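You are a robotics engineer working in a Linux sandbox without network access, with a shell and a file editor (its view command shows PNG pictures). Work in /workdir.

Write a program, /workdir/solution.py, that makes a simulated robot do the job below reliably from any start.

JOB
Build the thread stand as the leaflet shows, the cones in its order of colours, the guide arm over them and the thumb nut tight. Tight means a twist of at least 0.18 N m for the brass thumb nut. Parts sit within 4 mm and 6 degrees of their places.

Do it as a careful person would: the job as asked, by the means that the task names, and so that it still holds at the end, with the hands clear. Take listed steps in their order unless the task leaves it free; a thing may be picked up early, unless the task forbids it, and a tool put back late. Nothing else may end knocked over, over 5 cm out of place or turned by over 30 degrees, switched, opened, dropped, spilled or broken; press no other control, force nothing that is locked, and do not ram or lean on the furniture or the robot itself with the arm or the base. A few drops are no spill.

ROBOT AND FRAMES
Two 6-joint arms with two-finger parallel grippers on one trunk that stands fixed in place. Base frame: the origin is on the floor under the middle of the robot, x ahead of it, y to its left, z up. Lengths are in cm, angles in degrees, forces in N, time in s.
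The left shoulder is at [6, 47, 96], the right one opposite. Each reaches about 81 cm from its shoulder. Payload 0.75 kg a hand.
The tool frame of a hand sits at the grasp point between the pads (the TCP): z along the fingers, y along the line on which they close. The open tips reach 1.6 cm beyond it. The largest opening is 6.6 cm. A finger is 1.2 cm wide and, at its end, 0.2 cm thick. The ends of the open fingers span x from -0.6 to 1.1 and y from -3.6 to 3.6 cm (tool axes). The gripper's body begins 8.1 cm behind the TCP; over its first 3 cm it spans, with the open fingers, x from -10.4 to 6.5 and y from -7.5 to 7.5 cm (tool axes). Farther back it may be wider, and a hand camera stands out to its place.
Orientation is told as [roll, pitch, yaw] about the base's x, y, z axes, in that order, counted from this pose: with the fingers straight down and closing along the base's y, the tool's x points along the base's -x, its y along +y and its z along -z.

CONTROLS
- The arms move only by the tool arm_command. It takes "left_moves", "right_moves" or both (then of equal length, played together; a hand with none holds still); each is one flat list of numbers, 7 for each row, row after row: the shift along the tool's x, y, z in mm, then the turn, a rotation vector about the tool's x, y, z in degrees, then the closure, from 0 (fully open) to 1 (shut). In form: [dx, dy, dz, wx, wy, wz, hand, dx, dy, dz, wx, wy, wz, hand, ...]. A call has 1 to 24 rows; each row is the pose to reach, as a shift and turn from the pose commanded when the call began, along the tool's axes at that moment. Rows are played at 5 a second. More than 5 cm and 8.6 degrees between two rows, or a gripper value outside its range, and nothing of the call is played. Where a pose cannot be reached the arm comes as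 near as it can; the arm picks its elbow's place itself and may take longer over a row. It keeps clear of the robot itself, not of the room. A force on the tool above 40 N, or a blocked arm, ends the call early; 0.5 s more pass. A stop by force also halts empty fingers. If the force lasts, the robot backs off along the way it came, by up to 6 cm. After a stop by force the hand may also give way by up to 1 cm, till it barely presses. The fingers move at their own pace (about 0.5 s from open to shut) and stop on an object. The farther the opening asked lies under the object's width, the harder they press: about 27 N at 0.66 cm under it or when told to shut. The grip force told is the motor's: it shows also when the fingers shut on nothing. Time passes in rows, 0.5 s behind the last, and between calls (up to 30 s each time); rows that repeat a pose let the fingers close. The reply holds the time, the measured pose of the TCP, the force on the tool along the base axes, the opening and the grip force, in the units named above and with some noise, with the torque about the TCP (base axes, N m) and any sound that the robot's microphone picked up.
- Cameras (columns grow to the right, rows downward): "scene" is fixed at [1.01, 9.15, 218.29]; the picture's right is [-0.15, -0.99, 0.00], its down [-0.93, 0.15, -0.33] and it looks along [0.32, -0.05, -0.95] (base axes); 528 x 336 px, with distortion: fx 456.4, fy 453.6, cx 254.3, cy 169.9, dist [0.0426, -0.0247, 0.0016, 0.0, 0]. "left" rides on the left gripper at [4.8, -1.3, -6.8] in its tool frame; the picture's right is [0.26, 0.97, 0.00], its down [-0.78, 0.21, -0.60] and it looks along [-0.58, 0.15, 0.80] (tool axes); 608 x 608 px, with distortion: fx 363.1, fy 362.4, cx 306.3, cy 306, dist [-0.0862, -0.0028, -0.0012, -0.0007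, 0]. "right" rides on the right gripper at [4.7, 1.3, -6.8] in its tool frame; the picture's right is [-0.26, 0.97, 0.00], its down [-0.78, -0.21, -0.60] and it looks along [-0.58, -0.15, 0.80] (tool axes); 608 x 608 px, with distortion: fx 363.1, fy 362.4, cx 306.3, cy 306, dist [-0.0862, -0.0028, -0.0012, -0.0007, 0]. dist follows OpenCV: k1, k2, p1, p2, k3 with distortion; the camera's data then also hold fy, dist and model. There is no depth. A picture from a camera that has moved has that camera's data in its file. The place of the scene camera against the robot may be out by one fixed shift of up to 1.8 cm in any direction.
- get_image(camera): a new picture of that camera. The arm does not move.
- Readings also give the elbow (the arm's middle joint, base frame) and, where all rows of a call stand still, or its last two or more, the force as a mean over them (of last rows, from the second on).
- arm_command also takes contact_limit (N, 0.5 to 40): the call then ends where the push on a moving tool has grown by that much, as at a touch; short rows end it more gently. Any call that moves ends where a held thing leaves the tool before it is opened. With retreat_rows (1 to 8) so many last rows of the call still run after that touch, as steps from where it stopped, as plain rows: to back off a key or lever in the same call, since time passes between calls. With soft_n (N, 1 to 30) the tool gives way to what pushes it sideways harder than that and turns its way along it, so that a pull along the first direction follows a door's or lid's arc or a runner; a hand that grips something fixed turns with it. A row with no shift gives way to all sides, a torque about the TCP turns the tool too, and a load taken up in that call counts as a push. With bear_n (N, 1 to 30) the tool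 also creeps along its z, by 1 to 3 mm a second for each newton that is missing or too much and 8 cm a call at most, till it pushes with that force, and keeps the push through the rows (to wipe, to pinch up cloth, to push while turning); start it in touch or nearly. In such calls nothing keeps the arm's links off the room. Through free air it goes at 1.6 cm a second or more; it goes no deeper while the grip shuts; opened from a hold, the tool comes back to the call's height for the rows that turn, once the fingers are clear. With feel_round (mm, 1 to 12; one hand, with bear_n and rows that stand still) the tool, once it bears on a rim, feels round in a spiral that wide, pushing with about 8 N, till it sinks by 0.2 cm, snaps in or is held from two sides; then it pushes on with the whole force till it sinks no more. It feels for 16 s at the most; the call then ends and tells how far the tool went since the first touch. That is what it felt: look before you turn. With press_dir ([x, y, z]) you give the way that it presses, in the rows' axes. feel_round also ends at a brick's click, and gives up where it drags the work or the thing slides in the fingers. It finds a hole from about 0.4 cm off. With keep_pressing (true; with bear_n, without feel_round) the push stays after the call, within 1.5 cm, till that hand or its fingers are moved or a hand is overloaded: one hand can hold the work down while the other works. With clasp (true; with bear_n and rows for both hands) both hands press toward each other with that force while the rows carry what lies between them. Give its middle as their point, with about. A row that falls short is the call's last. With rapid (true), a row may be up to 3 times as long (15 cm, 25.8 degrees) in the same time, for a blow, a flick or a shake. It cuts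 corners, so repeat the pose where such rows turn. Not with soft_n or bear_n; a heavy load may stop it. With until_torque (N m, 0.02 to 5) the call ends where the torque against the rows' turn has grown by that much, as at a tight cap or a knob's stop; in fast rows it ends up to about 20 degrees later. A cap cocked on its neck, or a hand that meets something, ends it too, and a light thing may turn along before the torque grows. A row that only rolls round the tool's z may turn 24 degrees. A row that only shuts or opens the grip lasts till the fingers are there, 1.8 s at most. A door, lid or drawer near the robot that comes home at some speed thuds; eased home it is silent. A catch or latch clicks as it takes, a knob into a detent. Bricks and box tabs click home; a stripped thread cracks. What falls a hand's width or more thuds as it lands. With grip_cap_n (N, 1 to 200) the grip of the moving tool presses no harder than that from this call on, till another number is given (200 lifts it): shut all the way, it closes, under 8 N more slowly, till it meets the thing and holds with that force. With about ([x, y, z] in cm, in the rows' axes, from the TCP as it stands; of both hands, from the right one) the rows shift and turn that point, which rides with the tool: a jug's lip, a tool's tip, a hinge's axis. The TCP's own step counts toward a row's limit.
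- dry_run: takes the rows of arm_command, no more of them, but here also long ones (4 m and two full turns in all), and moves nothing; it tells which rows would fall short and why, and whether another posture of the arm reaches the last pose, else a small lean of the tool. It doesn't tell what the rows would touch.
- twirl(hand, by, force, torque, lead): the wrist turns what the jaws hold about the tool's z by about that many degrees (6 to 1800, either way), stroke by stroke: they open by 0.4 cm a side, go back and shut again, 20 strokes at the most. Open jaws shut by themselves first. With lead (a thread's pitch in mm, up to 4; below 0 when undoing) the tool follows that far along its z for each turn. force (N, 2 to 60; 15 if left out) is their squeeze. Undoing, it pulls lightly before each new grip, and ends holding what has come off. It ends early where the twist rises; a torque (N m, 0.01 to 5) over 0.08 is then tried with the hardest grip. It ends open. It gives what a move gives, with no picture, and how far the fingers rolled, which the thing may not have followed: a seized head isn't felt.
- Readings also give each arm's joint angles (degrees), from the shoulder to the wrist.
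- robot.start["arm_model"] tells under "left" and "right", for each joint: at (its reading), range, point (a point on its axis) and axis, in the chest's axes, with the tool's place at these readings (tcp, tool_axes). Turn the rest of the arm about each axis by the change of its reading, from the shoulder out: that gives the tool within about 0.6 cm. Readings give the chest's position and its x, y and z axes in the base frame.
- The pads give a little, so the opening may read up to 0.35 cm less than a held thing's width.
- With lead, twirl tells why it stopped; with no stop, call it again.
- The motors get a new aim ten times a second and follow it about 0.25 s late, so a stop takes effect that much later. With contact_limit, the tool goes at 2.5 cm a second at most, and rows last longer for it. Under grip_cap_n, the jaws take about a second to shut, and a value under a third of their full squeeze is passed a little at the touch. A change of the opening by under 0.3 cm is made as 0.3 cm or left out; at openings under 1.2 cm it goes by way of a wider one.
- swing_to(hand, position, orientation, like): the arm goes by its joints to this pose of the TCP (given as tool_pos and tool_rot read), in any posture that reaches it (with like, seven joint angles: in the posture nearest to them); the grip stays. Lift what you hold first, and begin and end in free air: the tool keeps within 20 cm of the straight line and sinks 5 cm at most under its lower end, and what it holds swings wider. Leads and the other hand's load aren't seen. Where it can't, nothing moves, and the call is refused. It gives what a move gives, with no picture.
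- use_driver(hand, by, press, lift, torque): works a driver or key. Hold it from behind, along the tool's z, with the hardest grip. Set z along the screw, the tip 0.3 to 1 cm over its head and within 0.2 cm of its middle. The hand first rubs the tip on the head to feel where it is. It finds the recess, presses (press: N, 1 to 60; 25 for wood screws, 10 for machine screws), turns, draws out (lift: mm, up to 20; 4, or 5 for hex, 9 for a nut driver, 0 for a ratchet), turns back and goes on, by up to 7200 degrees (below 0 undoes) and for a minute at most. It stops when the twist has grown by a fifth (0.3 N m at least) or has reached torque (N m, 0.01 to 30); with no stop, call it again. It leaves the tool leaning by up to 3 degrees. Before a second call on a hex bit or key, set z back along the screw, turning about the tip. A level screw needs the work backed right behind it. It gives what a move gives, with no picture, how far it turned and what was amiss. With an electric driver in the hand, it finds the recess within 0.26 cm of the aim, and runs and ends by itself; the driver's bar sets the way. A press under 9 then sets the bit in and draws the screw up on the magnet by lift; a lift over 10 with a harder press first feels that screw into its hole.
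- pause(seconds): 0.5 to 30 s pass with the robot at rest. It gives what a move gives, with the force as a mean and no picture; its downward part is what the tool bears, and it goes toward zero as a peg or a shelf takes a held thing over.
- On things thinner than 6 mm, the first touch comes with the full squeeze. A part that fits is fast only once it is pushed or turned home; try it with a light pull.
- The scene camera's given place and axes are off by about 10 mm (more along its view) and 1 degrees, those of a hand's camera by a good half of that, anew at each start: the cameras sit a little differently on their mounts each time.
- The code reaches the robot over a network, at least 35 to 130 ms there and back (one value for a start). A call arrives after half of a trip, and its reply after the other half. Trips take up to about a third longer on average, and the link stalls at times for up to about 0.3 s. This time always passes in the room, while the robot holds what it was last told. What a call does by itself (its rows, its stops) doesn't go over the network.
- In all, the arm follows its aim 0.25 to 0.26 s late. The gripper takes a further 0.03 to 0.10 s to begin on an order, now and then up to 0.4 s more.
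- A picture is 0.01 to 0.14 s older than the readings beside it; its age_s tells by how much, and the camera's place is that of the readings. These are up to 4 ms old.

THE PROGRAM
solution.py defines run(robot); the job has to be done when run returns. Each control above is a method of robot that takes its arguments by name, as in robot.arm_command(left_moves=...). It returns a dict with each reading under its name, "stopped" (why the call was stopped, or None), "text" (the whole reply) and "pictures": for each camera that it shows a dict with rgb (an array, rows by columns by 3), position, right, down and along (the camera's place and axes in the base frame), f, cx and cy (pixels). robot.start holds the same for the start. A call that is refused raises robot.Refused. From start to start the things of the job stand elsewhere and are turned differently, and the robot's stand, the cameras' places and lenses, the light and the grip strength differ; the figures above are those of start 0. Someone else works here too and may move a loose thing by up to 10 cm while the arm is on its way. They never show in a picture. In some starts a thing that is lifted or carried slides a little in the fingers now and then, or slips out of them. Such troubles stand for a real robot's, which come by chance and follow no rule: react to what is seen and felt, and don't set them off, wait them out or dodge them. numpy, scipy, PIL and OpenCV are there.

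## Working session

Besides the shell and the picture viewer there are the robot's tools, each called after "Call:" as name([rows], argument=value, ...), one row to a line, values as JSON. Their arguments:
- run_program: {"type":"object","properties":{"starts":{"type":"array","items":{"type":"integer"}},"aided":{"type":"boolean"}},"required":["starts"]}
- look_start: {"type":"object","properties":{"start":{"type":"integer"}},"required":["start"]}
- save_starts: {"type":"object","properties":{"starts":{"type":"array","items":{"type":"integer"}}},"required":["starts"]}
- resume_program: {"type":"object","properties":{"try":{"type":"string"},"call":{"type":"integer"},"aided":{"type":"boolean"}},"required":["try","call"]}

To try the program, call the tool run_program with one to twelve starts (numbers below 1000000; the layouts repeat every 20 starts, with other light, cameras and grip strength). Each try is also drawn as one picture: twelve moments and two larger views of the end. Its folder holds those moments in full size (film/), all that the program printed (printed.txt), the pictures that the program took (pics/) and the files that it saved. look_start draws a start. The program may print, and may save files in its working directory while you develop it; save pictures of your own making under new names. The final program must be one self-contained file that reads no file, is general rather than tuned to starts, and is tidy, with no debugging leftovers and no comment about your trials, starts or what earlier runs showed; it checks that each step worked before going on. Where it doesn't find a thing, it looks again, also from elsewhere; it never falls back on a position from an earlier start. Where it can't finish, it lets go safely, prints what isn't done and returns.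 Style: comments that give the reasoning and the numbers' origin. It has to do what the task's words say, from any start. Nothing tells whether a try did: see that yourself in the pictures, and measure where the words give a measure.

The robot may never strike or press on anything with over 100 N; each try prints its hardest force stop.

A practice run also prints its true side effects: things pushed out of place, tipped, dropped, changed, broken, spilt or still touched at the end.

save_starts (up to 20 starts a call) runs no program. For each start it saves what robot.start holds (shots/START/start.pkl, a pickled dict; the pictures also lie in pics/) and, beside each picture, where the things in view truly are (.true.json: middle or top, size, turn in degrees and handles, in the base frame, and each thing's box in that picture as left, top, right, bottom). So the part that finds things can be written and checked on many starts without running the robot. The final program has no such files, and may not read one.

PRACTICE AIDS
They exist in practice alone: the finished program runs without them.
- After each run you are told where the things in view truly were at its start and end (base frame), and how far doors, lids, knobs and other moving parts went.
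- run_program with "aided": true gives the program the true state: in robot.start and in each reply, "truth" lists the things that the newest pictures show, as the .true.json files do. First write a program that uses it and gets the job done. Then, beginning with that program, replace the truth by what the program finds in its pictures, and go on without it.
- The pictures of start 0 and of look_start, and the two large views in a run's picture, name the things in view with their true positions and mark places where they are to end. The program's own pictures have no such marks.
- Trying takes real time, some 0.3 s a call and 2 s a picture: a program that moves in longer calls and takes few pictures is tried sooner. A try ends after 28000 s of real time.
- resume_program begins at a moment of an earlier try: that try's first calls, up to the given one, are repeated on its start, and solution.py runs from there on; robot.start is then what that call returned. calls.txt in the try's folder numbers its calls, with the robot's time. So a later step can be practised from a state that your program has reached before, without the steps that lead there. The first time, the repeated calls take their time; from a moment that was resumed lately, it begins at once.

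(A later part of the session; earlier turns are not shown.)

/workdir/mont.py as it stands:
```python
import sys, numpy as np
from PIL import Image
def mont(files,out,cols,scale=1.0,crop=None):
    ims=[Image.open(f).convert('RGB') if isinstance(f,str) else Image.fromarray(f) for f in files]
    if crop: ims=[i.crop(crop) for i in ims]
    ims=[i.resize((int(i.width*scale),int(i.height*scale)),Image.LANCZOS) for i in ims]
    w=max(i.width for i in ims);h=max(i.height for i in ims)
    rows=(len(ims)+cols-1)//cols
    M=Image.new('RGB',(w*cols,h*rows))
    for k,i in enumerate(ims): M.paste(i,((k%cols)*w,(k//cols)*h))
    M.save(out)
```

View /workdir/v/a.png

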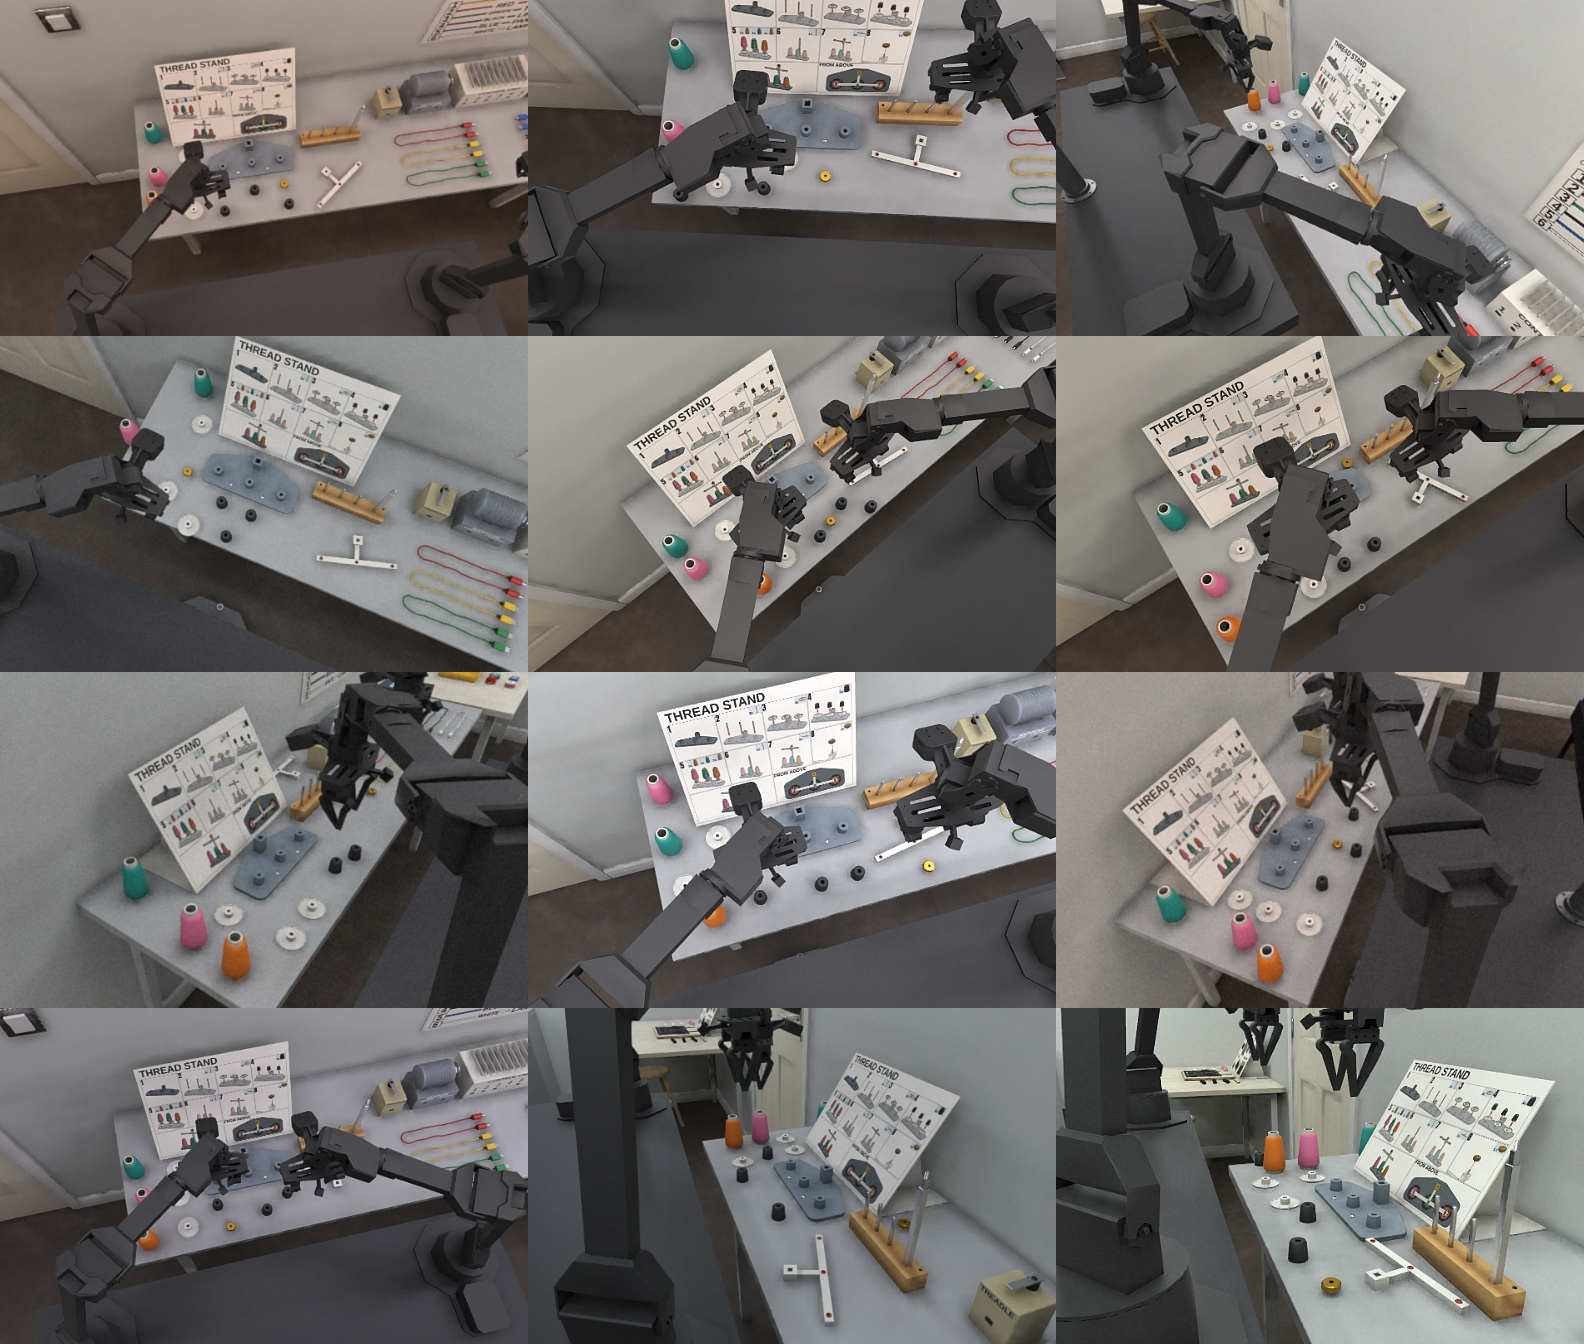

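View /workdir/v/c.png

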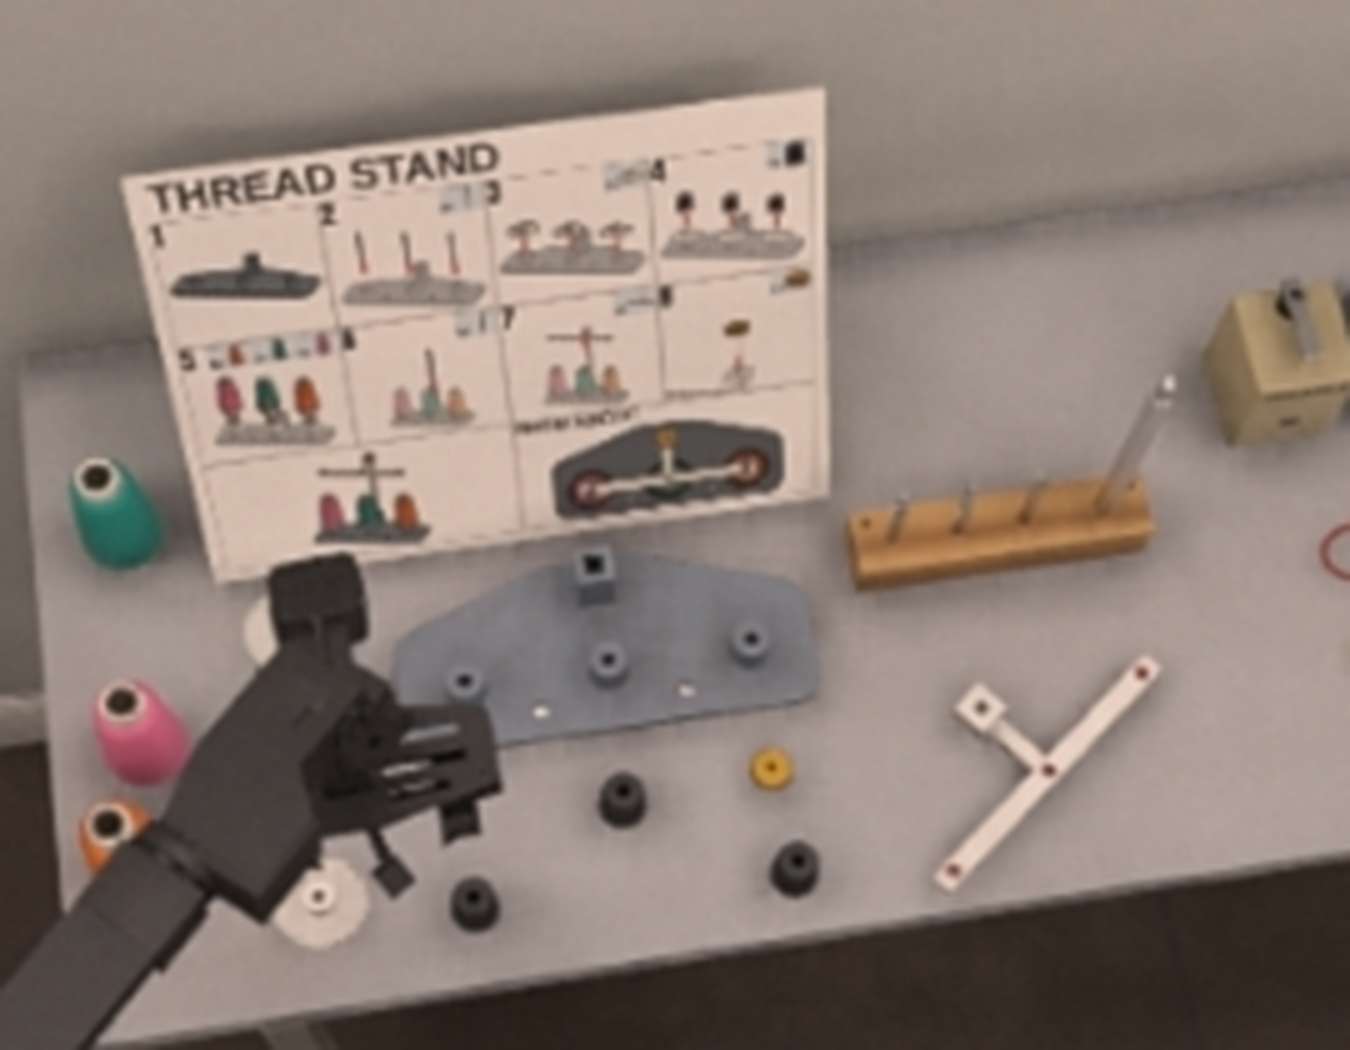

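```bash
cd /workdir; python -c "
import pickle,json
for i in range(20):
    s=pickle.load(open(f'shots/{i}/start.pkl','rb'))
    print('==',i,s['left_tool_pos'],s['left_tool_rot'],s['right_tool_pos'],s['right_tool_rot'],s['chest position'], s['arm_model']['left']['point'][1], s['arm_model']['right']['point'][1])
    for c in ['scene','left','right']:
        p=s['pictures'][c]; print('   ',c,p['position'],p['along'],p['f'],p['rgb'].shape,p['dist'],p['model'])
    seen=set()
    T={}
    for c in ['scene','left','right']:
        for t in json.load(open(f'shots/{i}/pics/000_{c}.true.json'))['things']:
            k=(t['name'],tuple(t['centre']))
            if k in seen: continue
            seen.add(k); T.setdefault(t['name'],[]).append((t['centre'],t['yaw']))
    for n in T: print('  ',n,T[n])
" > layouts.txt; head -c 14000 layouts.txt
```

```text
== 0 [38.77, 15.7, 98.1] [0.5, 0.5, -0.1] [31.55, -72.68, 100.27] [1.4, 1.4, 0.0] [0.02, 0.01, 96.02] [6.0, 47.0, 0.0] [6.0, -47.0, 0.0]
    scene [  1.01   9.15 218.29] [ 0.3211 -0.0503 -0.9457] 456.4 (336, 528, 3) [ 0.0426 -0.0247  0.0016  0.      0.    ] radial
    left [ 34.12  14.39 105.02] [ 0.5713  0.1581 -0.8054] 363.1 (608, 608, 3) [-0.0862 -0.0028 -0.0012 -0.0007  0.    ] radial
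    right [ 26.83 -71.57 107.14] [ 0.5572 -0.1335 -0.8196] 363.1 (608, 608, 3) [-0.0862 -0.0028 -0.0012 -0.0007  0.    ] radial
   spindle [([60.0, -20.0, 79.3], -90.0), ([60.0, -24.5, 79.3], -90.0), ([60.0, -29.0, 79.3], -90.0)]
   cone dish [([42.0, 20.7, 74.8], -111.0), ([52.2, 22.1, 74.8], 146.0), ([60.9, 20.5, 74.8], -90.0)]
   tapered sleeve [([40.0, 11.0, 75.6], 34.0), ([39.1, -9.7, 75.6], 115.0), ([45.4, 0.5, 75.6], 5.0)]
   overlock cone [([53.8, 30.5, 79.0], 179.0), ([69.3, 30.7, 79.0], 25.0), ([46.1, 32.0, 79.0], -91.0)]
   square mast [([60.0, -34.5, 85.6], -90.0)]
   thread guide arm [([45.7, -25.4, 74.9], -53.0)]
   brass thumb nut [([46.0, -9.4, 74.7], 38.0)]
   thread stand leaflet [([74.7, 4.0, 87.3], -90.0)]
== 1 [28.58, 4.99, 105.71] [0.7, 0.3, -0.1] [42.66, -31.53, 104.45] [-0.1, 0.5, 0.0] [0.01, 0.02, 96.02] [6.0, 47.0, 0.0] [6.0, -47.0, 0.0]
    scene [ 10.9   -3.55 176.49] [ 0.2305  0.0097 -0.973 ] 421.0 (336, 528, 3) [ 0.0426 -0.0247  0.0016  0.      0.    ] radial
    left [ 23.89   3.67 112.58] [ 0.5736  0.1603 -0.8033] 363.1 (608, 608, 3) [-0.0862 -0.0028 -0.0012 -0.0007  0.    ] radial
    right [ 37.88 -30.29 111.23] [ 0.5707 -0.1564 -0.8061] 363.1 (608, 608, 3) [-0.0862 -0.0028 -0.0012 -0.0007  0.    ] radial
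   spindle [([50.0, -25.0, 79.3], -90.0), ([50.0, -29.5, 79.3], -90.0), ([50.0, -34.0, 79.3], -90.0)]
   cone dish [([30.1, 15.9, 74.8], -172.0), ([39.1, 14.1, 74.8], -161.0), ([37.5, -0.3, 74.8], -108.0)]
   tapered sleeve [([27.2, 24.7, 75.6], -106.0), ([29.7, 4.7, 75.6], -28.0), ([46.8, 13.4, 75.6], -64.0)]
   overlock cone [([41.7, 26.7, 79.0], -18.0), ([62.7, 27.4, 79.0], 112.0), ([33.7, 24.3, 79.0], -96.0)]
   square mast [([50.0, -39.5, 85.6], -90.0)]
   thread guide arm [([40.5, -32.5, 74.9], -102.0)]
   brass thumb nut [([33.4, -10.1, 74.7], 110.0)]
   thread stand leaflet [([64.5, -7.1, 87.3], -89.0)]
== 2 [33.98, 9.87, 98.07] [0.6, 0.4, -0.1] [30.11, -74.07, 99.41] [1.4, 1.3, 0.0] [-0.02, -0.02, 96.0] [6.0, 47.0, 0.0] [6.0, -47.0, 0.0]
    scene [  5.07 -84.77 156.8 ] [ 0.3319  0.6169 -0.7136] 323.3 (336, 528, 3) [ 0.0426 -0.0247  0.0016  0.      0.    ] radial
    left [ 29.23   8.5  104.99] [ 0.5705  0.1608 -0.8054] 363.1 (608, 608, 3) [-0.0862 -0.0028 -0.0012 -0.0007  0.    ] radial
    right [ 25.66 -72.98 106.27] [ 0.5584 -0.1315 -0.8191] 363.1 (608, 608, 3) [-0.0862 -0.0028 -0.0012 -0.0007  0.    ] radial
   spindle [([55.0, -25.0, 79.3], -90.0), ([55.0, -29.5, 79.3], -90.0), ([55.0, -34.0, 79.3], -90.0)]
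   cone dish [([35.6, 16.0, 74.8], -105.0), ([45.8, 11.8, 74.8], 36.0), ([55.1, 14.7, 74.8], -84.0)]
   tapered sleeve [([37.7, 8.3, 75.6], 40.0), ([42.7, -2.4, 75.6], -169.0)]
   overlock cone [([51.6, 27.2, 79.0], -91.0), ([65.9, 26.5, 79.0], -68.0), ([42.1, 26.3, 79.0], -7.0)]
   square mast [([55.0, -39.5, 85.6], -90.0)]
   thread guide arm [([44.9, -27.7, 74.9], -84.0)]
   brass thumb nut [([37.1, 0.1, 74.7], -61.0)]
   thread stand leaflet [([70.1, -1.2, 87.3], -91.0)]
== 3 [32.1, 14.95, 106.46] [0.5, 0.4, -0.1] [32.79, -71.53, 102.75] [1.3, 1.6, 0.0] [0.0, 0.0, 95.99] [6.0, 47.0, 0.0] [6.0, -47.0, 0.0]
    scene [ 19.05 -15.58 189.09] [ 0.2632  0.1136 -0.958 ] 426.2 (336, 528, 3) [ 0.0426 -0.0247  0.0016  0.      0.    ] radial
    left [ 27.47  13.64 113.37] [ 0.5716  0.1595 -0.8049] 363.1 (608, 608, 3) [-0.0862 -0.0028 -0.0012 -0.0007  0.    ] radial
    right [ 28.12 -70.35 109.64] [ 0.5539 -0.1344 -0.8216] 363.1 (608, 608, 3) [-0.0862 -0.0028 -0.0012 -0.0007  0.    ] radial
   spindle [([60.0, -20.0, 79.3], -90.0), ([60.0, -24.5, 79.3], -90.0), ([60.0, -29.0, 79.3], -90.0)]
   cone dish [([37.1, 10.9, 74.8], 164.0), ([43.6, 20.8, 74.8], 179.0), ([66.4, 20.5, 74.8], -73.0)]
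   tapered sleeve [([46.4, 5.0, 75.6], -175.0), ([38.1, 0.0, 75.6], -109.0), ([46.2, -4.0, 75.6], 45.0)]
   overlock cone [([54.6, 36.5, 79.0], -105.0), ([76.9, 24.5, 79.0], 128.0), ([41.5, 30.8, 79.0], 89.0)]
   square mast [([60.0, -34.5, 85.6], -90.0)]
   thread guide arm [([48.5, -34.1, 74.9], -73.0)]
   brass thumb nut [([51.1, 17.7, 74.7], -170.0)]
== 4 [33.08, 12.63, 100.76] [0.5, 0.5, 0.0] [33.48, -11.41, 98.15] [-0.4, 0.3, 0.1] [0.01, 0.01, 96.0] [6.0, 47.0, 0.0] [6.0, -47.0, 0.0]
    scene [ 15.47  23.47 172.56] [ 0.2582 -0.2128 -0.9424] 362.7 (336, 528, 3) [ 0.0426 -0.0247  0.0016  0.      0.    ] radial
    left [ 28.43  11.27 107.67] [ 0.5704  0.1601 -0.8055] 363.1 (608, 608, 3) [-0.0862 -0.0028 -0.0012 -0.0007  0.    ] radial
    right [ 28.71 -10.   104.89] [ 0.5725 -0.1575 -0.8046] 363.1 (608, 608, 3) [-0.0862 -0.0028 -0.0012 -0.0007  0.    ] radial
   spindle [([50.0, -20.0, 79.3], -90.0), ([50.0, -24.5, 79.3], -90.0)]
   cone dish [([32.0, 10.9, 74.8], -96.0), ([40.3, 16.5, 74.8], 1.0), ([48.5, 18.8, 74.8], -11.0)]
   tapered sleeve [([33.2, -11.3, 75.6], -33.0), ([30.0, -0.2, 75.6], 149.0), ([27.1, -17.0, 75.6], -10.0)]
   overlock cone [([44.3, 31.0, 79.0], -143.0), ([52.6, 31.7, 79.0], -88.0), ([30.3, 20.4, 79.0], -62.0)]
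   square mast [([50.0, -34.5, 85.6], -90.0)]
   thread guide arm [([38.1, -28.3, 74.9], -97.0)]
   brass thumb nut [([31.4, -5.4, 74.7], -179.0)]
   thread stand leaflet [([64.7, 4.0, 87.3], -90.0)]
== 5 [31.42, 16.5, 109.62] [0.6, 0.4, 0.0] [33.66, -10.9, 98.03] [-0.6, 0.4, 0.2] [-0.01, -0.03, 96.0] [6.0, 47.0, 0.0] [6.0, -47.0, 0.0]
    scene [ 15.88  25.22 170.54] [ 0.2896 -0.1891 -0.9383] 412.2 (336, 528, 3) [ 0.0426 -0.0247  0.0016  0.      0.    ] radial
    left [ 26.67  15.14 116.53] [ 0.5721  0.1606 -0.8043] 363.1 (608, 608, 3) [-0.0862 -0.0028 -0.0012 -0.0007  0.    ] radial
    right [ 29.03  -9.51 104.81] [ 0.5724 -0.1586 -0.8045] 363.1 (608, 608, 3) [-0.0862 -0.0028 -0.0012 -0.0007  0.    ] radial
   spindle [([50.0, -15.0, 79.3], -90.0), ([50.0, -19.5, 79.3], -90.0), ([50.0, -24.0, 79.3], -90.0)]
   cone dish [([29.7, 16.6, 74.8], 21.0), ([32.8, 27.9, 74.8], -18.0), ([46.2, 26.4, 74.8], -71.0)]
   tapered sleeve [([29.7, -0.7, 75.6], 111.0), ([35.5, 9.1, 75.6], 74.0), ([29.6, 8.0, 75.6], 112.0)]
   overlock cone [([41.8, 35.6, 79.0], -167.0), ([61.3, 36.0, 79.0], -81.0), ([31.4, 37.1, 79.0], -2.0)]
   square mast [([50.0, -29.5, 85.6], -90.0)]
   thread guide arm [([34.5, -19.1, 74.9], 27.0)]
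   brass thumb nut [([51.1, -7.8, 74.7], 66.0)]
   thread stand leaflet [([64.7, 9.0, 87.3], -90.0)]
== 6 [31.89, 15.54, 102.57] [0.6, 0.4, 0.0] [32.37, -14.39, 103.83] [-0.4, 0.3, 0.1] [0.0, 0.0, 95.99] [6.0, 47.0, 0.0] [6.0, -47.0, 0.0]
    scene [ 11.75  73.03 146.13] [ 0.4307 -0.6463 -0.6299] 437.2 (336, 528, 3) [ 0.0426 -0.0247  0.0016  0.      0.    ] radial
    left [ 27.24  14.26 109.45] [ 0.5715  0.16   -0.8049] 363.1 (608, 608, 3) [-0.0862 -0.0028 -0.0012 -0.0007  0.    ] radial
    right [ 27.52 -13.13 110.57] [ 0.5722 -0.1573 -0.8049] 363.1 (608, 608, 3) [-0.0862 -0.0028 -0.0012 -0.0007  0.    ] radial
   spindle [([55.0, -15.0, 79.3], -90.0), ([55.0, -19.5, 79.3], -90.0), ([55.0, -24.0, 79.3], -90.0)]
   cone dish [([35.4, 23.9, 74.8], -97.0), ([49.5, 26.1, 74.8], -88.0), ([35.7, 14.4, 74.8], -179.0)]
   tapered sleeve [([35.3, -7.1, 75.6], -22.0), ([37.2, -0.2, 75.6], -96.0), ([49.2, -28.8, 75.6], -34.0)]
   overlock cone [([51.1, 35.5, 79.0], 16.0), ([70.3, 32.4, 79.0], -118.0), ([40.3, 36.2, 79.0], 156.0)]
   square mast [([55.0, -29.5, 85.6], -90.0)]
   thread guide arm [([69.1, -31.5, 74.9], 94.0)]
   brass thumb nut [([43.0, -37.1, 74.7], 25.0)]
   thread stand leaflet [([69.3, 4.6, 87.3], -89.0)]
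== 7 [34.27, 8.79, 97.96] [0.7, 0.6, -0.1] [29.98, -18.9, 109.55] [-0.4, 0.2, 0.0] [0.01, 0.01, 96.01] [6.0, 47.0, 0.0] [6.0, -47.0, 0.0]
    scene [ 13.87  10.59 173.67] [ 0.3149 -0.0965 -0.9442] 423.2 (336, 528, 3) [ 0.0426 -0.0247  0.0016  0.      0.    ] radial
    left [ 29.58   7.47 104.88] [ 0.5679  0.1615 -0.8071] 363.1 (608, 608, 3) [-0.0862 -0.0028 -0.0012 -0.0007  0.    ] radial
    right [ 25.23 -17.71 116.29] [ 0.5732 -0.1586 -0.804 ] 363.1 (608, 608, 3) [-0.0862 -0.0028 -0.0012 -0.0007  0.    ] radial
   spindle [([50.0, -25.0, 79.3], -90.0), ([50.0, -29.5, 79.3], -90.0), ([50.0, -34.0, 79.3], -90.0)]
   cone dish [([40.7, 25.6, 74.8], 0.0), ([42.3, 15.4, 74.8], -21.0), ([50.9, 15.5, 74.8], -90.0)]
   tapered sleeve [([33.4, 9.5, 75.6], -97.0), ([32.6, -14.4, 75.6], 167.0), ([32.5, -5.3, 75.6], -111.0)]
   overlock cone [([65.4, 26.2, 79.0], -110.0), ([51.6, 26.8, 79.0], -92.0), ([32.1, 20.8, 79.0], -104.0)]
   square mast [([50.0, -39.5, 85.6], -90.0)]
   thread guide arm [([39.7, -29.8, 74.9], -80.0)]
   brass thumb nut [([29.6, -31.4, 74.7], -159.0)]
   thread stand leaflet [([64.7, -1.0, 87.3], -90.0)]
== 8 [27.16, 10.3, 108.44] [0.6, 0.3, 0.0] [37.56, -18.35, 101.42] [-0.6, 0.6, 0.2] [-0.01, 0.0, 96.01] [6.0, 47.0, 0.0] [6.0, -47.0, 0.0]
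    scene [ 14.36  59.37 149.05] [ 0.2669 -0.6326 -0.727 ] 356.1 (336, 528, 3) [ 0.0426 -0.0247  0.0016  0.      0.    ] radial
    left [ 22.43   9.02 115.32] [ 0.5722  0.1603 -0.8043] 363.1 (608, 608, 3) [-0.0862 -0.0028 -0.0012 -0.0007  0.    ] radial
    right [ 32.88 -17.15 108.17] [ 0.5682 -0.1597 -0.8072] 363.1 (608, 608, 3) [-0.0862 -0.0028 -0.0012 -0.0007  0.    ] radial
   spindle [([50.0, -20.0, 79.3], -90.0), ([50.0, -24.5, 79.3], -90.0), ([50.0, -29.0, 79.3], -90.0)]
   cone dish [([31.7, 20.3, 74.8], 81.0), ([42.0, 20.9, 74.8], -9.0), ([50.1, 20.6, 74.8], -87.0)]
   tapered sleeve [([33.1, 8.8, 75.6], 61.0), ([33.8, -19.1, 75.6], 34.0), ([28.5, -5.3, 75.6], -94.0)]
   overlock cone [([43.2, 29.7, 79.0], -90.0), ([62.0, 30.2, 79.0], -85.0), ([34.8, 33.9, 79.0], -137.0)]
   square mast [([50.0, -34.5, 85.6], -90.0)]
   thread guide arm [([34.6, -32.8, 74.9], 145.0)]
   brass thumb nut [([34.2, -5.9, 74.7], -89.0)]
   thread stand leaflet [([64.7, 4.0, 87.3], -90.0)]
== 9 [33.86, 10.45, 100.67] [0.6, 0.4, -0.2] [27.06, -10.4, 107.91] [-0.6, 0.3, 0.1] [-0.01, 0.01, 95.99] [6.0, 47.0, 0.0] [6.0, -47.0, 0.0]
    scene [ -4.84  13.14 205.17] [ 0.3369 -0.0807 -0.9381] 456.4 (336, 528, 3) [ 0.0426 -0.0247  0.0016  0.      0.    ] radial
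    left [ 29.19   9.1  107.6 ] [ 0.5714  0.1586 -0.8052] 363.1 (608, 608, 3) [-0.0862 -0.0028 -0.0012 -0.0007  0.    ] radial
    right [ 22.33  -8.92 114.65] [ 0.5723 -0.1614 -0.804 ] 363.1 (608, 608, 3) [-0.0862 -0.0028 -0.0012 -0.0007  0.    ] radial
   spindle [([50.0, -20.0, 79.3], -90.0), ([50.0, -24.5, 79.3], -90.0), ([50.0, -29.0, 79.3], -90.0)]
   cone dish [([32.4, 20.4, 74.8], -57.0), ([42.2, 21.3, 74.8], -19.0), ([50.9, 20.5, 74.8], -90.0)]
   tapered sleeve [([36.9, 10.9, 75.6], 67.0), ([32.1, -2.9, 75.6], -77.0), ([36.0, -10.1, 75.6], 17.0)]
   overlock cone [([42.1, 30.5, 79.0], -79.0), ([52.7, 32.5, 79.0], 60.0), ([30.5, 31.8, 79.0], -91.0)]
   square mast [([50.0, -34.5, 85.6], -90.0)]
   thread guide arm [([38.2, -25.5, 74.9], 84.0)]
   brass thumb nut [([29.6, 8.5, 74.7], -142.0)]
   thread stand leaflet [([64.7, 4.0, 87.3], -90.0)]
== 10 [38.21, 17.0, 98.1] [0.6, 0.5, -0.1] [27.44, -9.35, 106.48] [-0.6, 0.4, 0.1] [0.0, 0.01, 96.0] [6.0, 47.0, 0.0] [6.0, -47.0, 0.0]
    scene [ 14.79 -74.89 126.83] [ 0.2935  0.8099 -0.5078] 382.5 (336, 528, 3) [ 0.0426 -0.0247  0.0016  0.      0.    ] radial
    left [ 33.45  15.69 104.98] [ 0.5706  0.1614 -0.8053] 363.1 (608, 608, 3) [-0.0862 -0.0028 -0.0012 -0.0007  0.    ] radial
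    right [ 22.86  -8.11 113.23] [ 0.572  -0.1594 -0.8046] 363.1 (608, 608, 3) [-0.0862 -0.0028 -0.0012 -0.0007  0.    ] radial
   spindle [([50.0, -20.0, 79.3], -90.0), ([50.0, -24.5, 79.3], -90.0), ([50.0, -29.0, 79.3], -90.0)]
   cone dish [([33.4, 18.4, 74.8], -72.0), ([50.0, 29.0, 74.8], -88.0), ([50.0, 20.6, 74.8], -93.0)]
   tapered sleeve [([31.1, 9.4, 75.6], -80.0), ([41.1, 19.4, 75.6], 50.0), ([34.6, -9.3, 75.6], -93.0)]
   overlock cone [([42.3, 30.3, 79.0], -91.0), ([64.3, 31.3, 79.0], 112.0), ([33.7, 29.4, 79.0], -101.0)]
   square mast [([50.0, -34.5, 85.6], -90.0)]
   thread guide arm [([33.3, -28.2, 74.9], 70.0)]
   brass thumb nut [([59.0, -21.5, 74.7], -91.0)]
   thread stand leaflet [([64.7, 4.0, 87.3], -90.0)]
== 11 [28.75, 4.01, 103.76] [0.8, 0.4, 0.0] [36.12, -21.02, 101.54] [-0.5, 0.5, 0.1] [-0.01, -0.0, 96.01] [6.0, 47.0, 0.0] [6.0, -47.0, 0.0]
    scene [ 13.18 -82.85 111.78] [ 0.2924  0.898  -0.3287] 456.4 (336, 528, 3) [ 0.0426 -0.0247  0.0016  0.      0.    ] radial
    left [ 24.04   2.71 110.65] [ 0.572   0.1636 -0.8038] 363.1 (608, 608, 3) [-0.0862 -0.0028 -0.0012 -0.0007  0.    ] radial
    right [ 31.36 -19.82 108.27] [ 0.5704 -0.1594 -0.8057] 363.1 (608, 608, 3) [-0.0862 -0.0028 -0.0012 -0.0007  0.    ] radial
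   spindle [([50.0, -25.0, 79.3], -90.0), ([50.0, -29.5, 79.3], -90.0), ([50.0, -34.0, 79.3], -90.0)]
   cone dish [([31.2, 14.5, 74.8], -107.0), ([42.4, 15.1, 74.8], 87.0), ([32.5, 1.8, 74.8], -34.0)]
   tapered sleeve [([33.1, 29.8, 75.6], 13.0), ([34.7, -6.6, 75.6], -177.0), ([29.0, -20.1, 75.6], 19.0)]
   overlock cone [([44.2, 23.6, 79.0], 5.0), ([61.7, 25.6, 79.0], 166.0), ([35.3, 23.3, 79.0], -83.0)]
   square mast [([50.0, -39.5, 85.6], -90.0)]
   thread guide arm [([40.2, -30.3, 74.9], 101.0)]
   brass thumb nut [([30.9, -30.2, 74.7], 107.0)]
   thread stand leaflet [([64.2, -2.5, 87.3], -89.0)]
== 12 [32.39, 14.4, 104.43] [0.7, 0.4, -0.1] [25.89, -13.04, 109.47] [-0.6, 0.3, 0.1] [-0.01, -0.01, 96.0] [6.0, 47.0, 0.0] [6.0, -47.0, 0.0]
    scene [  2.85 -34.45 201.2 ] [ 0.3669  0.2656 -0.8916] 456.4 (336, 528, 3) [ 0.0426 -0.0247  0.0016  0.      0.    ] radial
    left [ 27.66  13.12 111.32] [ 0.5701  0.1614 -0.8056] 363.1 (608, 608, 3) [-0.0862 -0.0028 -0.0012 -0.0007  0.    ] radial
    right [ 21.45 -11.92 115.87] [ 0.5721 -0.1605 -0.8043] 363.1 (608, 608, 3) [-0.0862 -0.0028 -0.0012 -0.000
```

View /workdir/v/b.png

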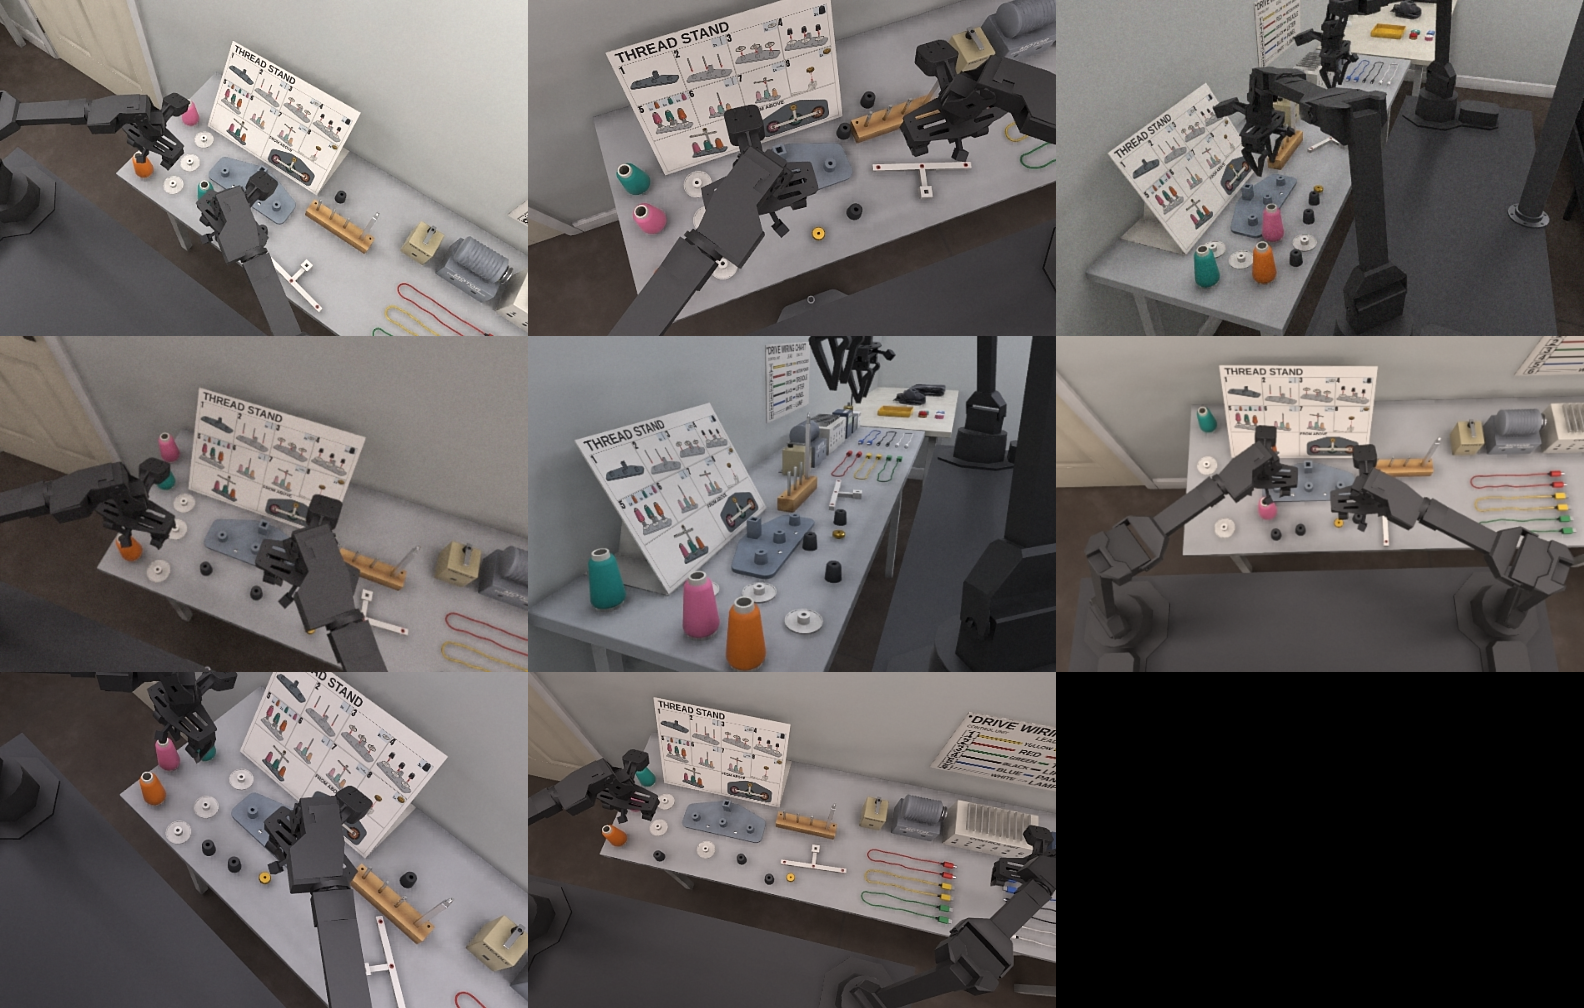

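```bash
cd /workdir; tail -c +13700 layouts.txt | grep -v "    left\|    right\|    scene" | cut -c1-200; python -c "
from mont import *
import numpy as np
from PIL import Image
ims=[np.array(Image.open(f'shots/{i}/pics/000_{c}.png').convert('RGB'))[::-1,::-1] for i,c in [(1,'left'),(7,'left'),(4,'right'),(9,'right'),(8,'right'),(10,'right')]]
mont(ims,'v/a.png',3)
"
```

```text
 (336, 528, 3) [ 0.0426 -0.0247  0.0016  0.      0.    ] radial
   spindle [([55.0, -20.0, 79.3], -90.0), ([55.0, -24.5, 79.3], -90.0), ([55.0, -29.0, 79.3], -90.0)]
   cone dish [([37.3, 20.0, 74.8], 33.0), ([46.2, 20.8, 74.8], -93.0), ([55.4, 22.7, 74.8], -96.0)]
   tapered sleeve [([41.0, -10.6, 75.6], -104.0), ([32.7, -1.8, 75.6], -14.0), ([63.5, -23.1, 75.6], -122.0)]
   overlock cone [([58.7, 30.8, 79.0], -77.0), ([39.9, 8.9, 79.0], -177.0), ([35.8, 30.1, 79.0], -96.0)]
   square mast [([55.0, -34.5, 85.6], -90.0)]
   thread guide arm [([37.3, -25.8, 74.9], -100.0)]
   brass thumb nut [([42.1, -1.8, 74.7], -6.0)]
   thread stand leaflet [([69.7, 4.0, 87.3], -90.0)]
== 13 [34.18, 9.27, 102.91] [0.5, 0.3, 0.0] [35.65, -21.91, 100.68] [-0.4, 0.5, 0.1] [-0.0, 0.0, 96.0] [6.0, 47.0, 0.0] [6.0, -47.0, 0.0]
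   spindle [([50.0, -20.0, 79.3], -90.0), ([50.0, -24.5, 79.3], -90.0), ([50.0, -29.0, 79.3], -90.0)]
   cone dish [([32.3, 18.9, 74.8], -110.0), ([42.4, 19.2, 74.8], -98.0), ([50.7, 18.9, 74.8], -87.0)]
   tapered sleeve [([33.2, -10.7, 75.6], -5.0), ([51.2, -15.7, 75.6], -65.0), ([56.6, -23.9, 75.6], -29.0)]
   overlock cone [([45.8, 29.9, 79.0], -46.0), ([55.1, 30.9, 79.0], -98.0), ([32.6, 29.3, 79.0], 144.0)]
   square mast [([50.0, -34.5, 85.6], -90.0)]
   thread guide arm [([34.6, -27.4, 74.9], 72.0)]
   brass thumb nut [([31.4, -1.7, 74.7], 148.0)]
   thread stand leaflet [([64.7, 4.0, 87.3], -90.0)]
== 14 [37.15, 19.09, 98.13] [0.4, 0.5, -0.1] [31.87, -15.45, 104.09] [-0.5, 0.4, 0.1] [-0.01, 0.01, 96.01] [6.0, 47.0, 0.0] [6.0, -47.0, 0.0]
   spindle [([50.0, -15.0, 79.3], -90.0), ([50.0, -19.5, 79.3], -90.0), ([50.0, -24.0, 79.3], -90.0)]
   cone dish [([29.4, 16.6, 74.8], 91.0), ([41.6, 27.0, 74.8], -93.0), ([49.8, 26.2, 74.8], -94.0)]
   tapered sleeve [([31.4, 7.7, 75.6], 132.0), ([32.7, -0.3, 75.6], -67.0), ([29.1, 23.3, 75.6], -108.0)]
   overlock cone [([37.7, 17.0, 79.0], 99.0), ([45.8, 35.5, 79.0], -102.0), ([34.2, 30.3, 79.0], 0.0)]
   square mast [([50.0, -29.5, 85.6], -90.0)]
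   thread guide arm [([35.6, -33.6, 74.9], 64.0)]
   brass thumb nut [([33.2, -5.7, 74.7], -2.0)]
   thread stand leaflet [([64.7, 9.0, 87.3], -90.0)]
== 15 [34.6, 7.52, 100.3] [0.6, 0.4, 0.1] [33.81, -24.7, 109.02] [-0.4, 0.4, 0.1] [-0.01, 0.0, 96.0] [6.0, 47.0, 0.0] [6.0, -47.0, 0.0]
   spindle [([55.0, -30.0, 79.3], -90.0), ([55.0, -34.5, 79.3], -90.0), ([55.0, -39.0, 79.3], -90.0)]
   cone dish [([35.1, 11.4, 74.8], -86.0), ([47.4, 12.6, 74.8], -103.0), ([55.6, 14.2, 74.8], -92.0)]
   tapered sleeve [([47.3, 20.2, 75.6], 80.0), ([39.9, 0.0, 75.6], -153.0), ([38.8, -14.4, 75.6], 178.0)]
   overlock cone [([68.7, 25.0, 79.0], 49.0), ([59.6, 21.9, 79.0], -87.0), ([37.1, 20.2, 79.0], -153.0)]
   square mast [([55.0, -44.5, 85.6], -90.0)]
   thread guide arm [([45.5, -40.4, 74.9], -85.0)]
   brass thumb nut [([35.6, -29.5, 74.7], 99.0)]
   thread stand leaflet [([69.7, -6.0, 87.3], -90.0)]
== 16 [30.71, 17.71, 110.92] [0.4, 0.4, 0.0] [32.7, -13.5, 104.89] [-0.4, 0.6, 0.2] [-0.01, -0.01, 96.01] [6.0, 47.0, 0.0] [6.0, -47.0, 0.0]
   spindle [([50.0, -15.0, 79.3], -90.0), ([50.0, -19.5, 79.3], -90.0), ([50.0, -24.0, 79.3], -90.0)]
   cone dish [([30.9, 28.1, 74.8], -106.0), ([40.8, 23.5, 74.8], -117.0), ([50.4, 26.7, 74.8], -87.0)]
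   tapered sleeve [([30.1, 13.7, 75.6], -57.0), ([35.2, -11.0, 75.6], 148.0), ([38.0, 3.7, 75.6], -26.0)]
   overlock cone [([44.8, 35.9, 79.0], -150.0), ([63.1, 35.5, 79.0], -78.0), ([35.5, 39.2, 79.0], 152.0)]
   square mast [([50.0, -29.5, 85.6], -90.0)]
   thread guide arm [([37.9, -28.8, 74.9], 100.0)]
   brass thumb nut [([33.5, -3.2, 74.7], -99.0)]
   thread stand leaflet [([64.7, 9.0, 87.3], -90.0)]
== 17 [33.88, 10.28, 101.41] [0.7, 0.5, -0.1] [26.44, -11.82, 107.09] [-0.6, 0.4, 0.1] [0.0, -0.01, 96.01] [6.0, 47.0, 0.0] [6.0, -47.0, 0.0]
   spindle [([50.0, -20.0, 79.3], -90.0), ([50.0, -24.5, 79.3], -90.0), ([50.0, -29.0, 79.3], -90.0)]
   cone dish [([32.8, 25.0, 74.8], -97.0), ([42.2, 30.0, 74.8], 177.0), ([52.9, 30.9, 74.8], 93.0)]
   tapered sleeve [([34.6, -14.3, 75.6], -94.0), ([31.4, 2.8, 75.6], -52.0), ([30.2, 9.9, 75.6], -34.0)]
   overlock cone [([37.4, 12.3, 79.0], -94.0), ([66.5, 31.0, 79.0], -145.0), ([48.3, 20.7, 79.0], 111.0)]
   square mast [([50.0, -34.5, 85.6], -90.0)]
   thread guide arm [([36.6, -25.5, 74.9], 179.0)]
   brass thumb nut [([33.2, -8.5, 74.7], -24.0)]
   thread stand leaflet [([64.4, 2.3, 87.3], -92.0)]
== 18 [37.15, 19.26, 101.15] [0.5, 0.5, 0.0] [32.71, -13.55, 102.94] [-0.6, 0.5, 0.0] [-0.01, 0.0, 95.99] [6.0, 47.0, 0.0] [6.0, -47.0, 0.0]
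   spindle [([50.0, -20.0, 79.3], -90.0), ([50.0, -24.5, 79.3], -90.0), ([50.0, -29.0, 79.3], -90.0)]
   cone dish [([28.6, 18.6, 74.8], 35.0), ([37.9, 19.0, 74.8], 8.0), ([49.5, 18.7, 74.8], -90.0)]
   tapered sleeve [([30.9, 10.2, 75.6], 146.0), ([32.2, 3.0, 75.6], -148.0), ([57.7, -27.2, 75.6], -173.0)]
   overlock cone [([39.9, 35.0, 79.0], 114.0), ([48.3, 30.7, 79.0], -81.0), ([30.9, 29.9, 79.0], -157.0)]
   square mast [([50.0, -34.5, 85.6], -90.0)]
   thread guide arm [([37.5, -34.5, 74.9], 53.0)]
   brass thumb nut [([35.0, -4.2, 74.7], -124.0)]
   thread stand leaflet [([64.7, 4.0, 87.3], -90.0)]
== 19 [37.06, 19.41, 103.04] [0.5, 0.4, 0.0] [41.93, -76.33, 97.57] [0.6, 0.7, -0.1] [0.02, 0.0, 96.02] [6.0, 47.0, 0.0] [6.0, -47.0, 0.0]
   spindle [([55.0, -15.0, 79.3], -90.0), ([55.0, -19.5, 79.3], -90.0), ([55.0, -24.0, 79.3], -90.0)]
   cone dish [([39.5, 8.1, 74.8], -24.0), ([43.4, 26.1, 74.8], 159.0), ([53.2, 27.1, 74.8], -103.0)]
   tapered sleeve [([33.6, 22.2, 75.6], -118.0), ([38.7, -4.4, 75.6], -86.0), ([34.3, -14.9, 75.6], 170.0)]
   overlock cone [([49.5, 36.0, 79.0], 76.0), ([59.5, 35.6, 79.0], -104.0), ([36.3, 37.2, 79.0], 173.0)]
   square mast [([55.0, -29.5, 85.6], -90.0)]
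   thread guide arm [([45.0, -27.5, 74.9], -85.0)]
   brass thumb nut [([36.4, -21.4, 74.7], 123.0)]
   thread stand leaflet [([69.7, 9.0, 87.3], -90.0)]
```

View /workdir/v/a.png

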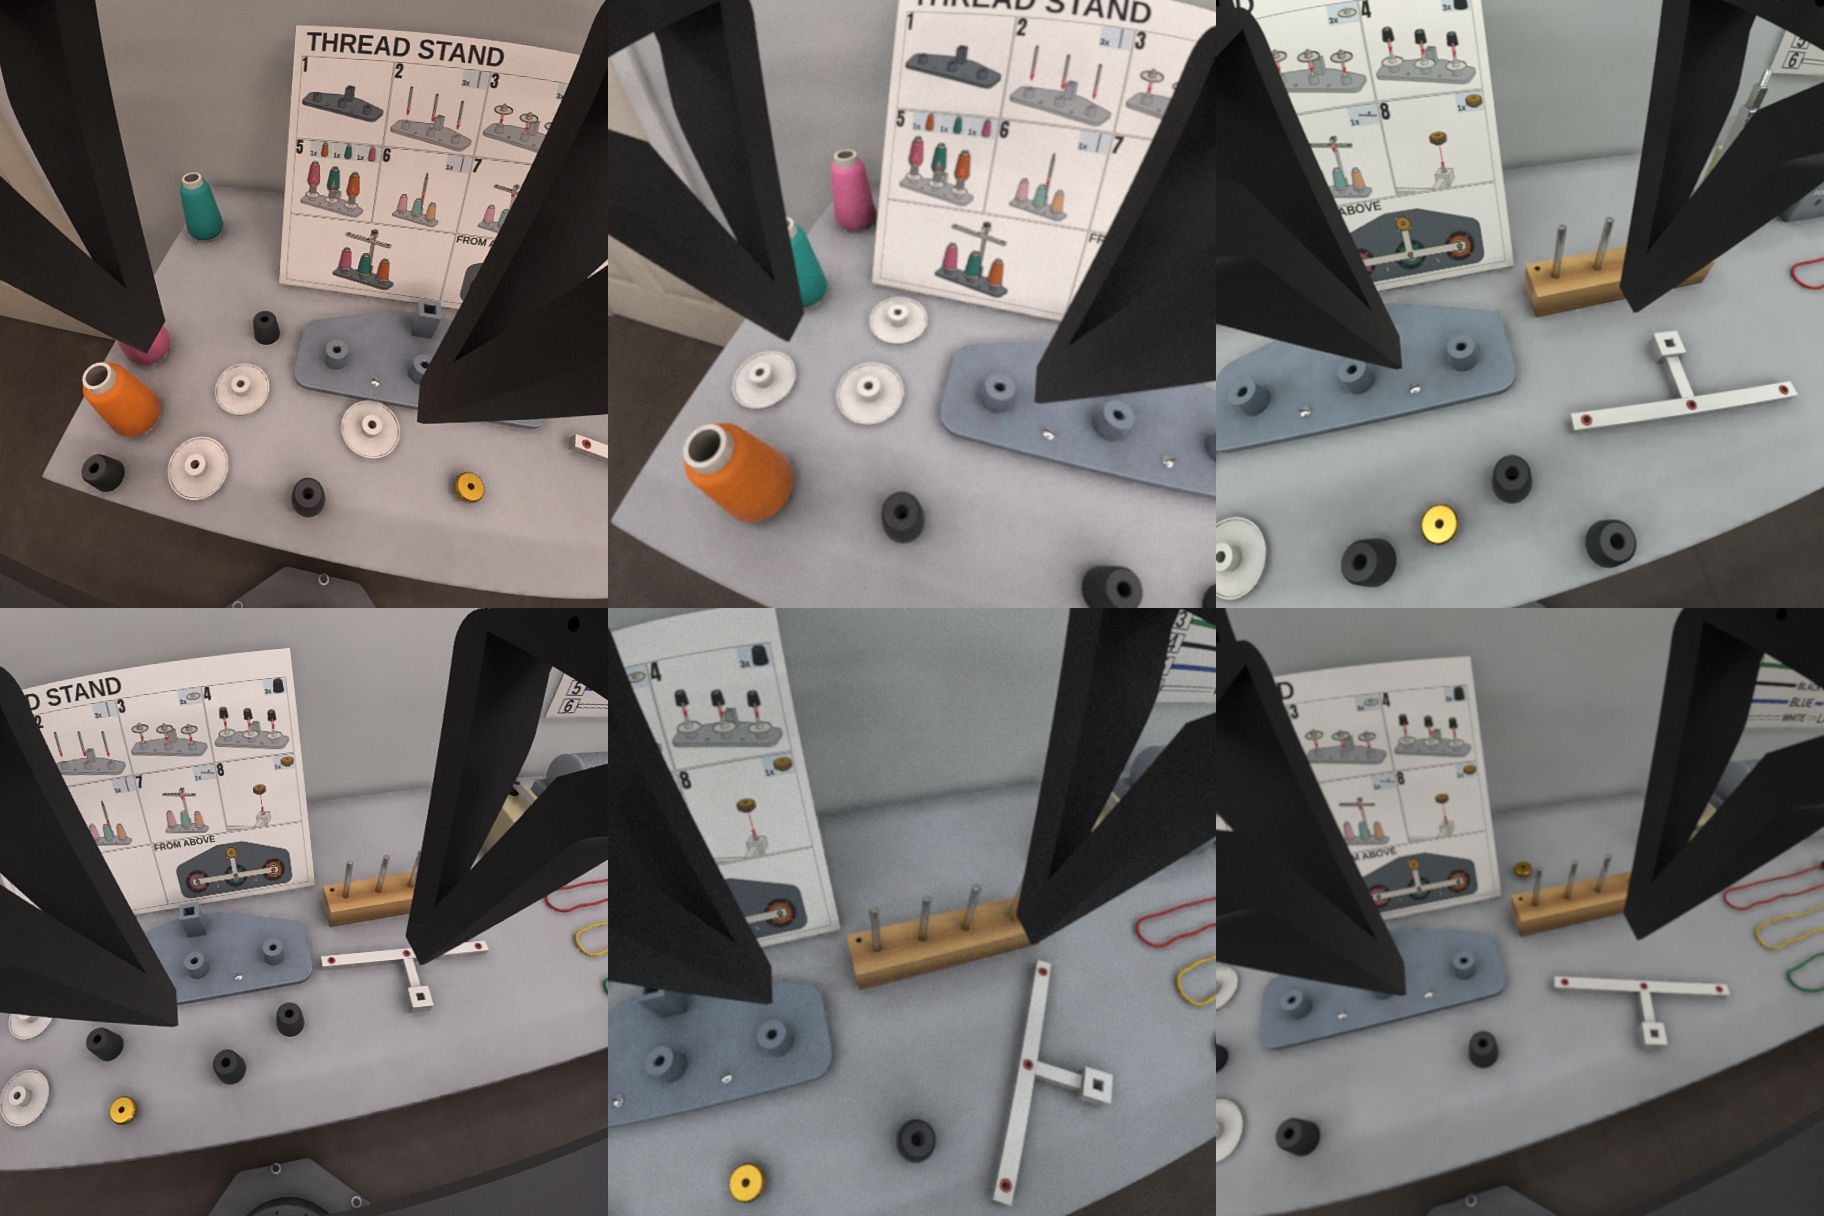

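Call:
look_start(start=11)

```text
clock: 0.0
left_tool_pos: [28.75, 4.01, 103.76]
left_tool_rot: [0.8, 0.4, 0.0]
left_wrist_force: [-0.8, 0.3, 0.2]
left_torque: [0.02, 0.03, 0.03]
left_width: 6.59
left_grasp_force: 0.0
left_joint angles: [62.1, 27.7, 0.0, 54.7, 0.0, 98.5, 62.1]
left_elbow: [15.01, 29.99, 119.8]
right_tool_pos: [36.12, -21.02, 101.54]
right_tool_rot: [-0.5, 0.5, 0.1]
right_wrist_force: [0.5, -0.2, -0.4]
right_torque: [-0.02, 0.03, 0.01]
right_width: 6.59
right_grasp_force: 0.0
right_joint angles: [40.8, 8.3, 0.0, 88.1, 0.0, 84.4, 40.6]
right_elbow: [13.7, -40.31, 124.8]
chest position: [-0.01, -0.0, 96.01]
chest axes: [[1.0, 0.0, 0.0], [0.0, 1.0, 0.0], [0.0, 0.0, 1.0]]
pictures: runs/002_start11/pics/000_scene.png, runs/002_start11/pics/000_right.png, runs/002_start11/pics/000_left.png
```

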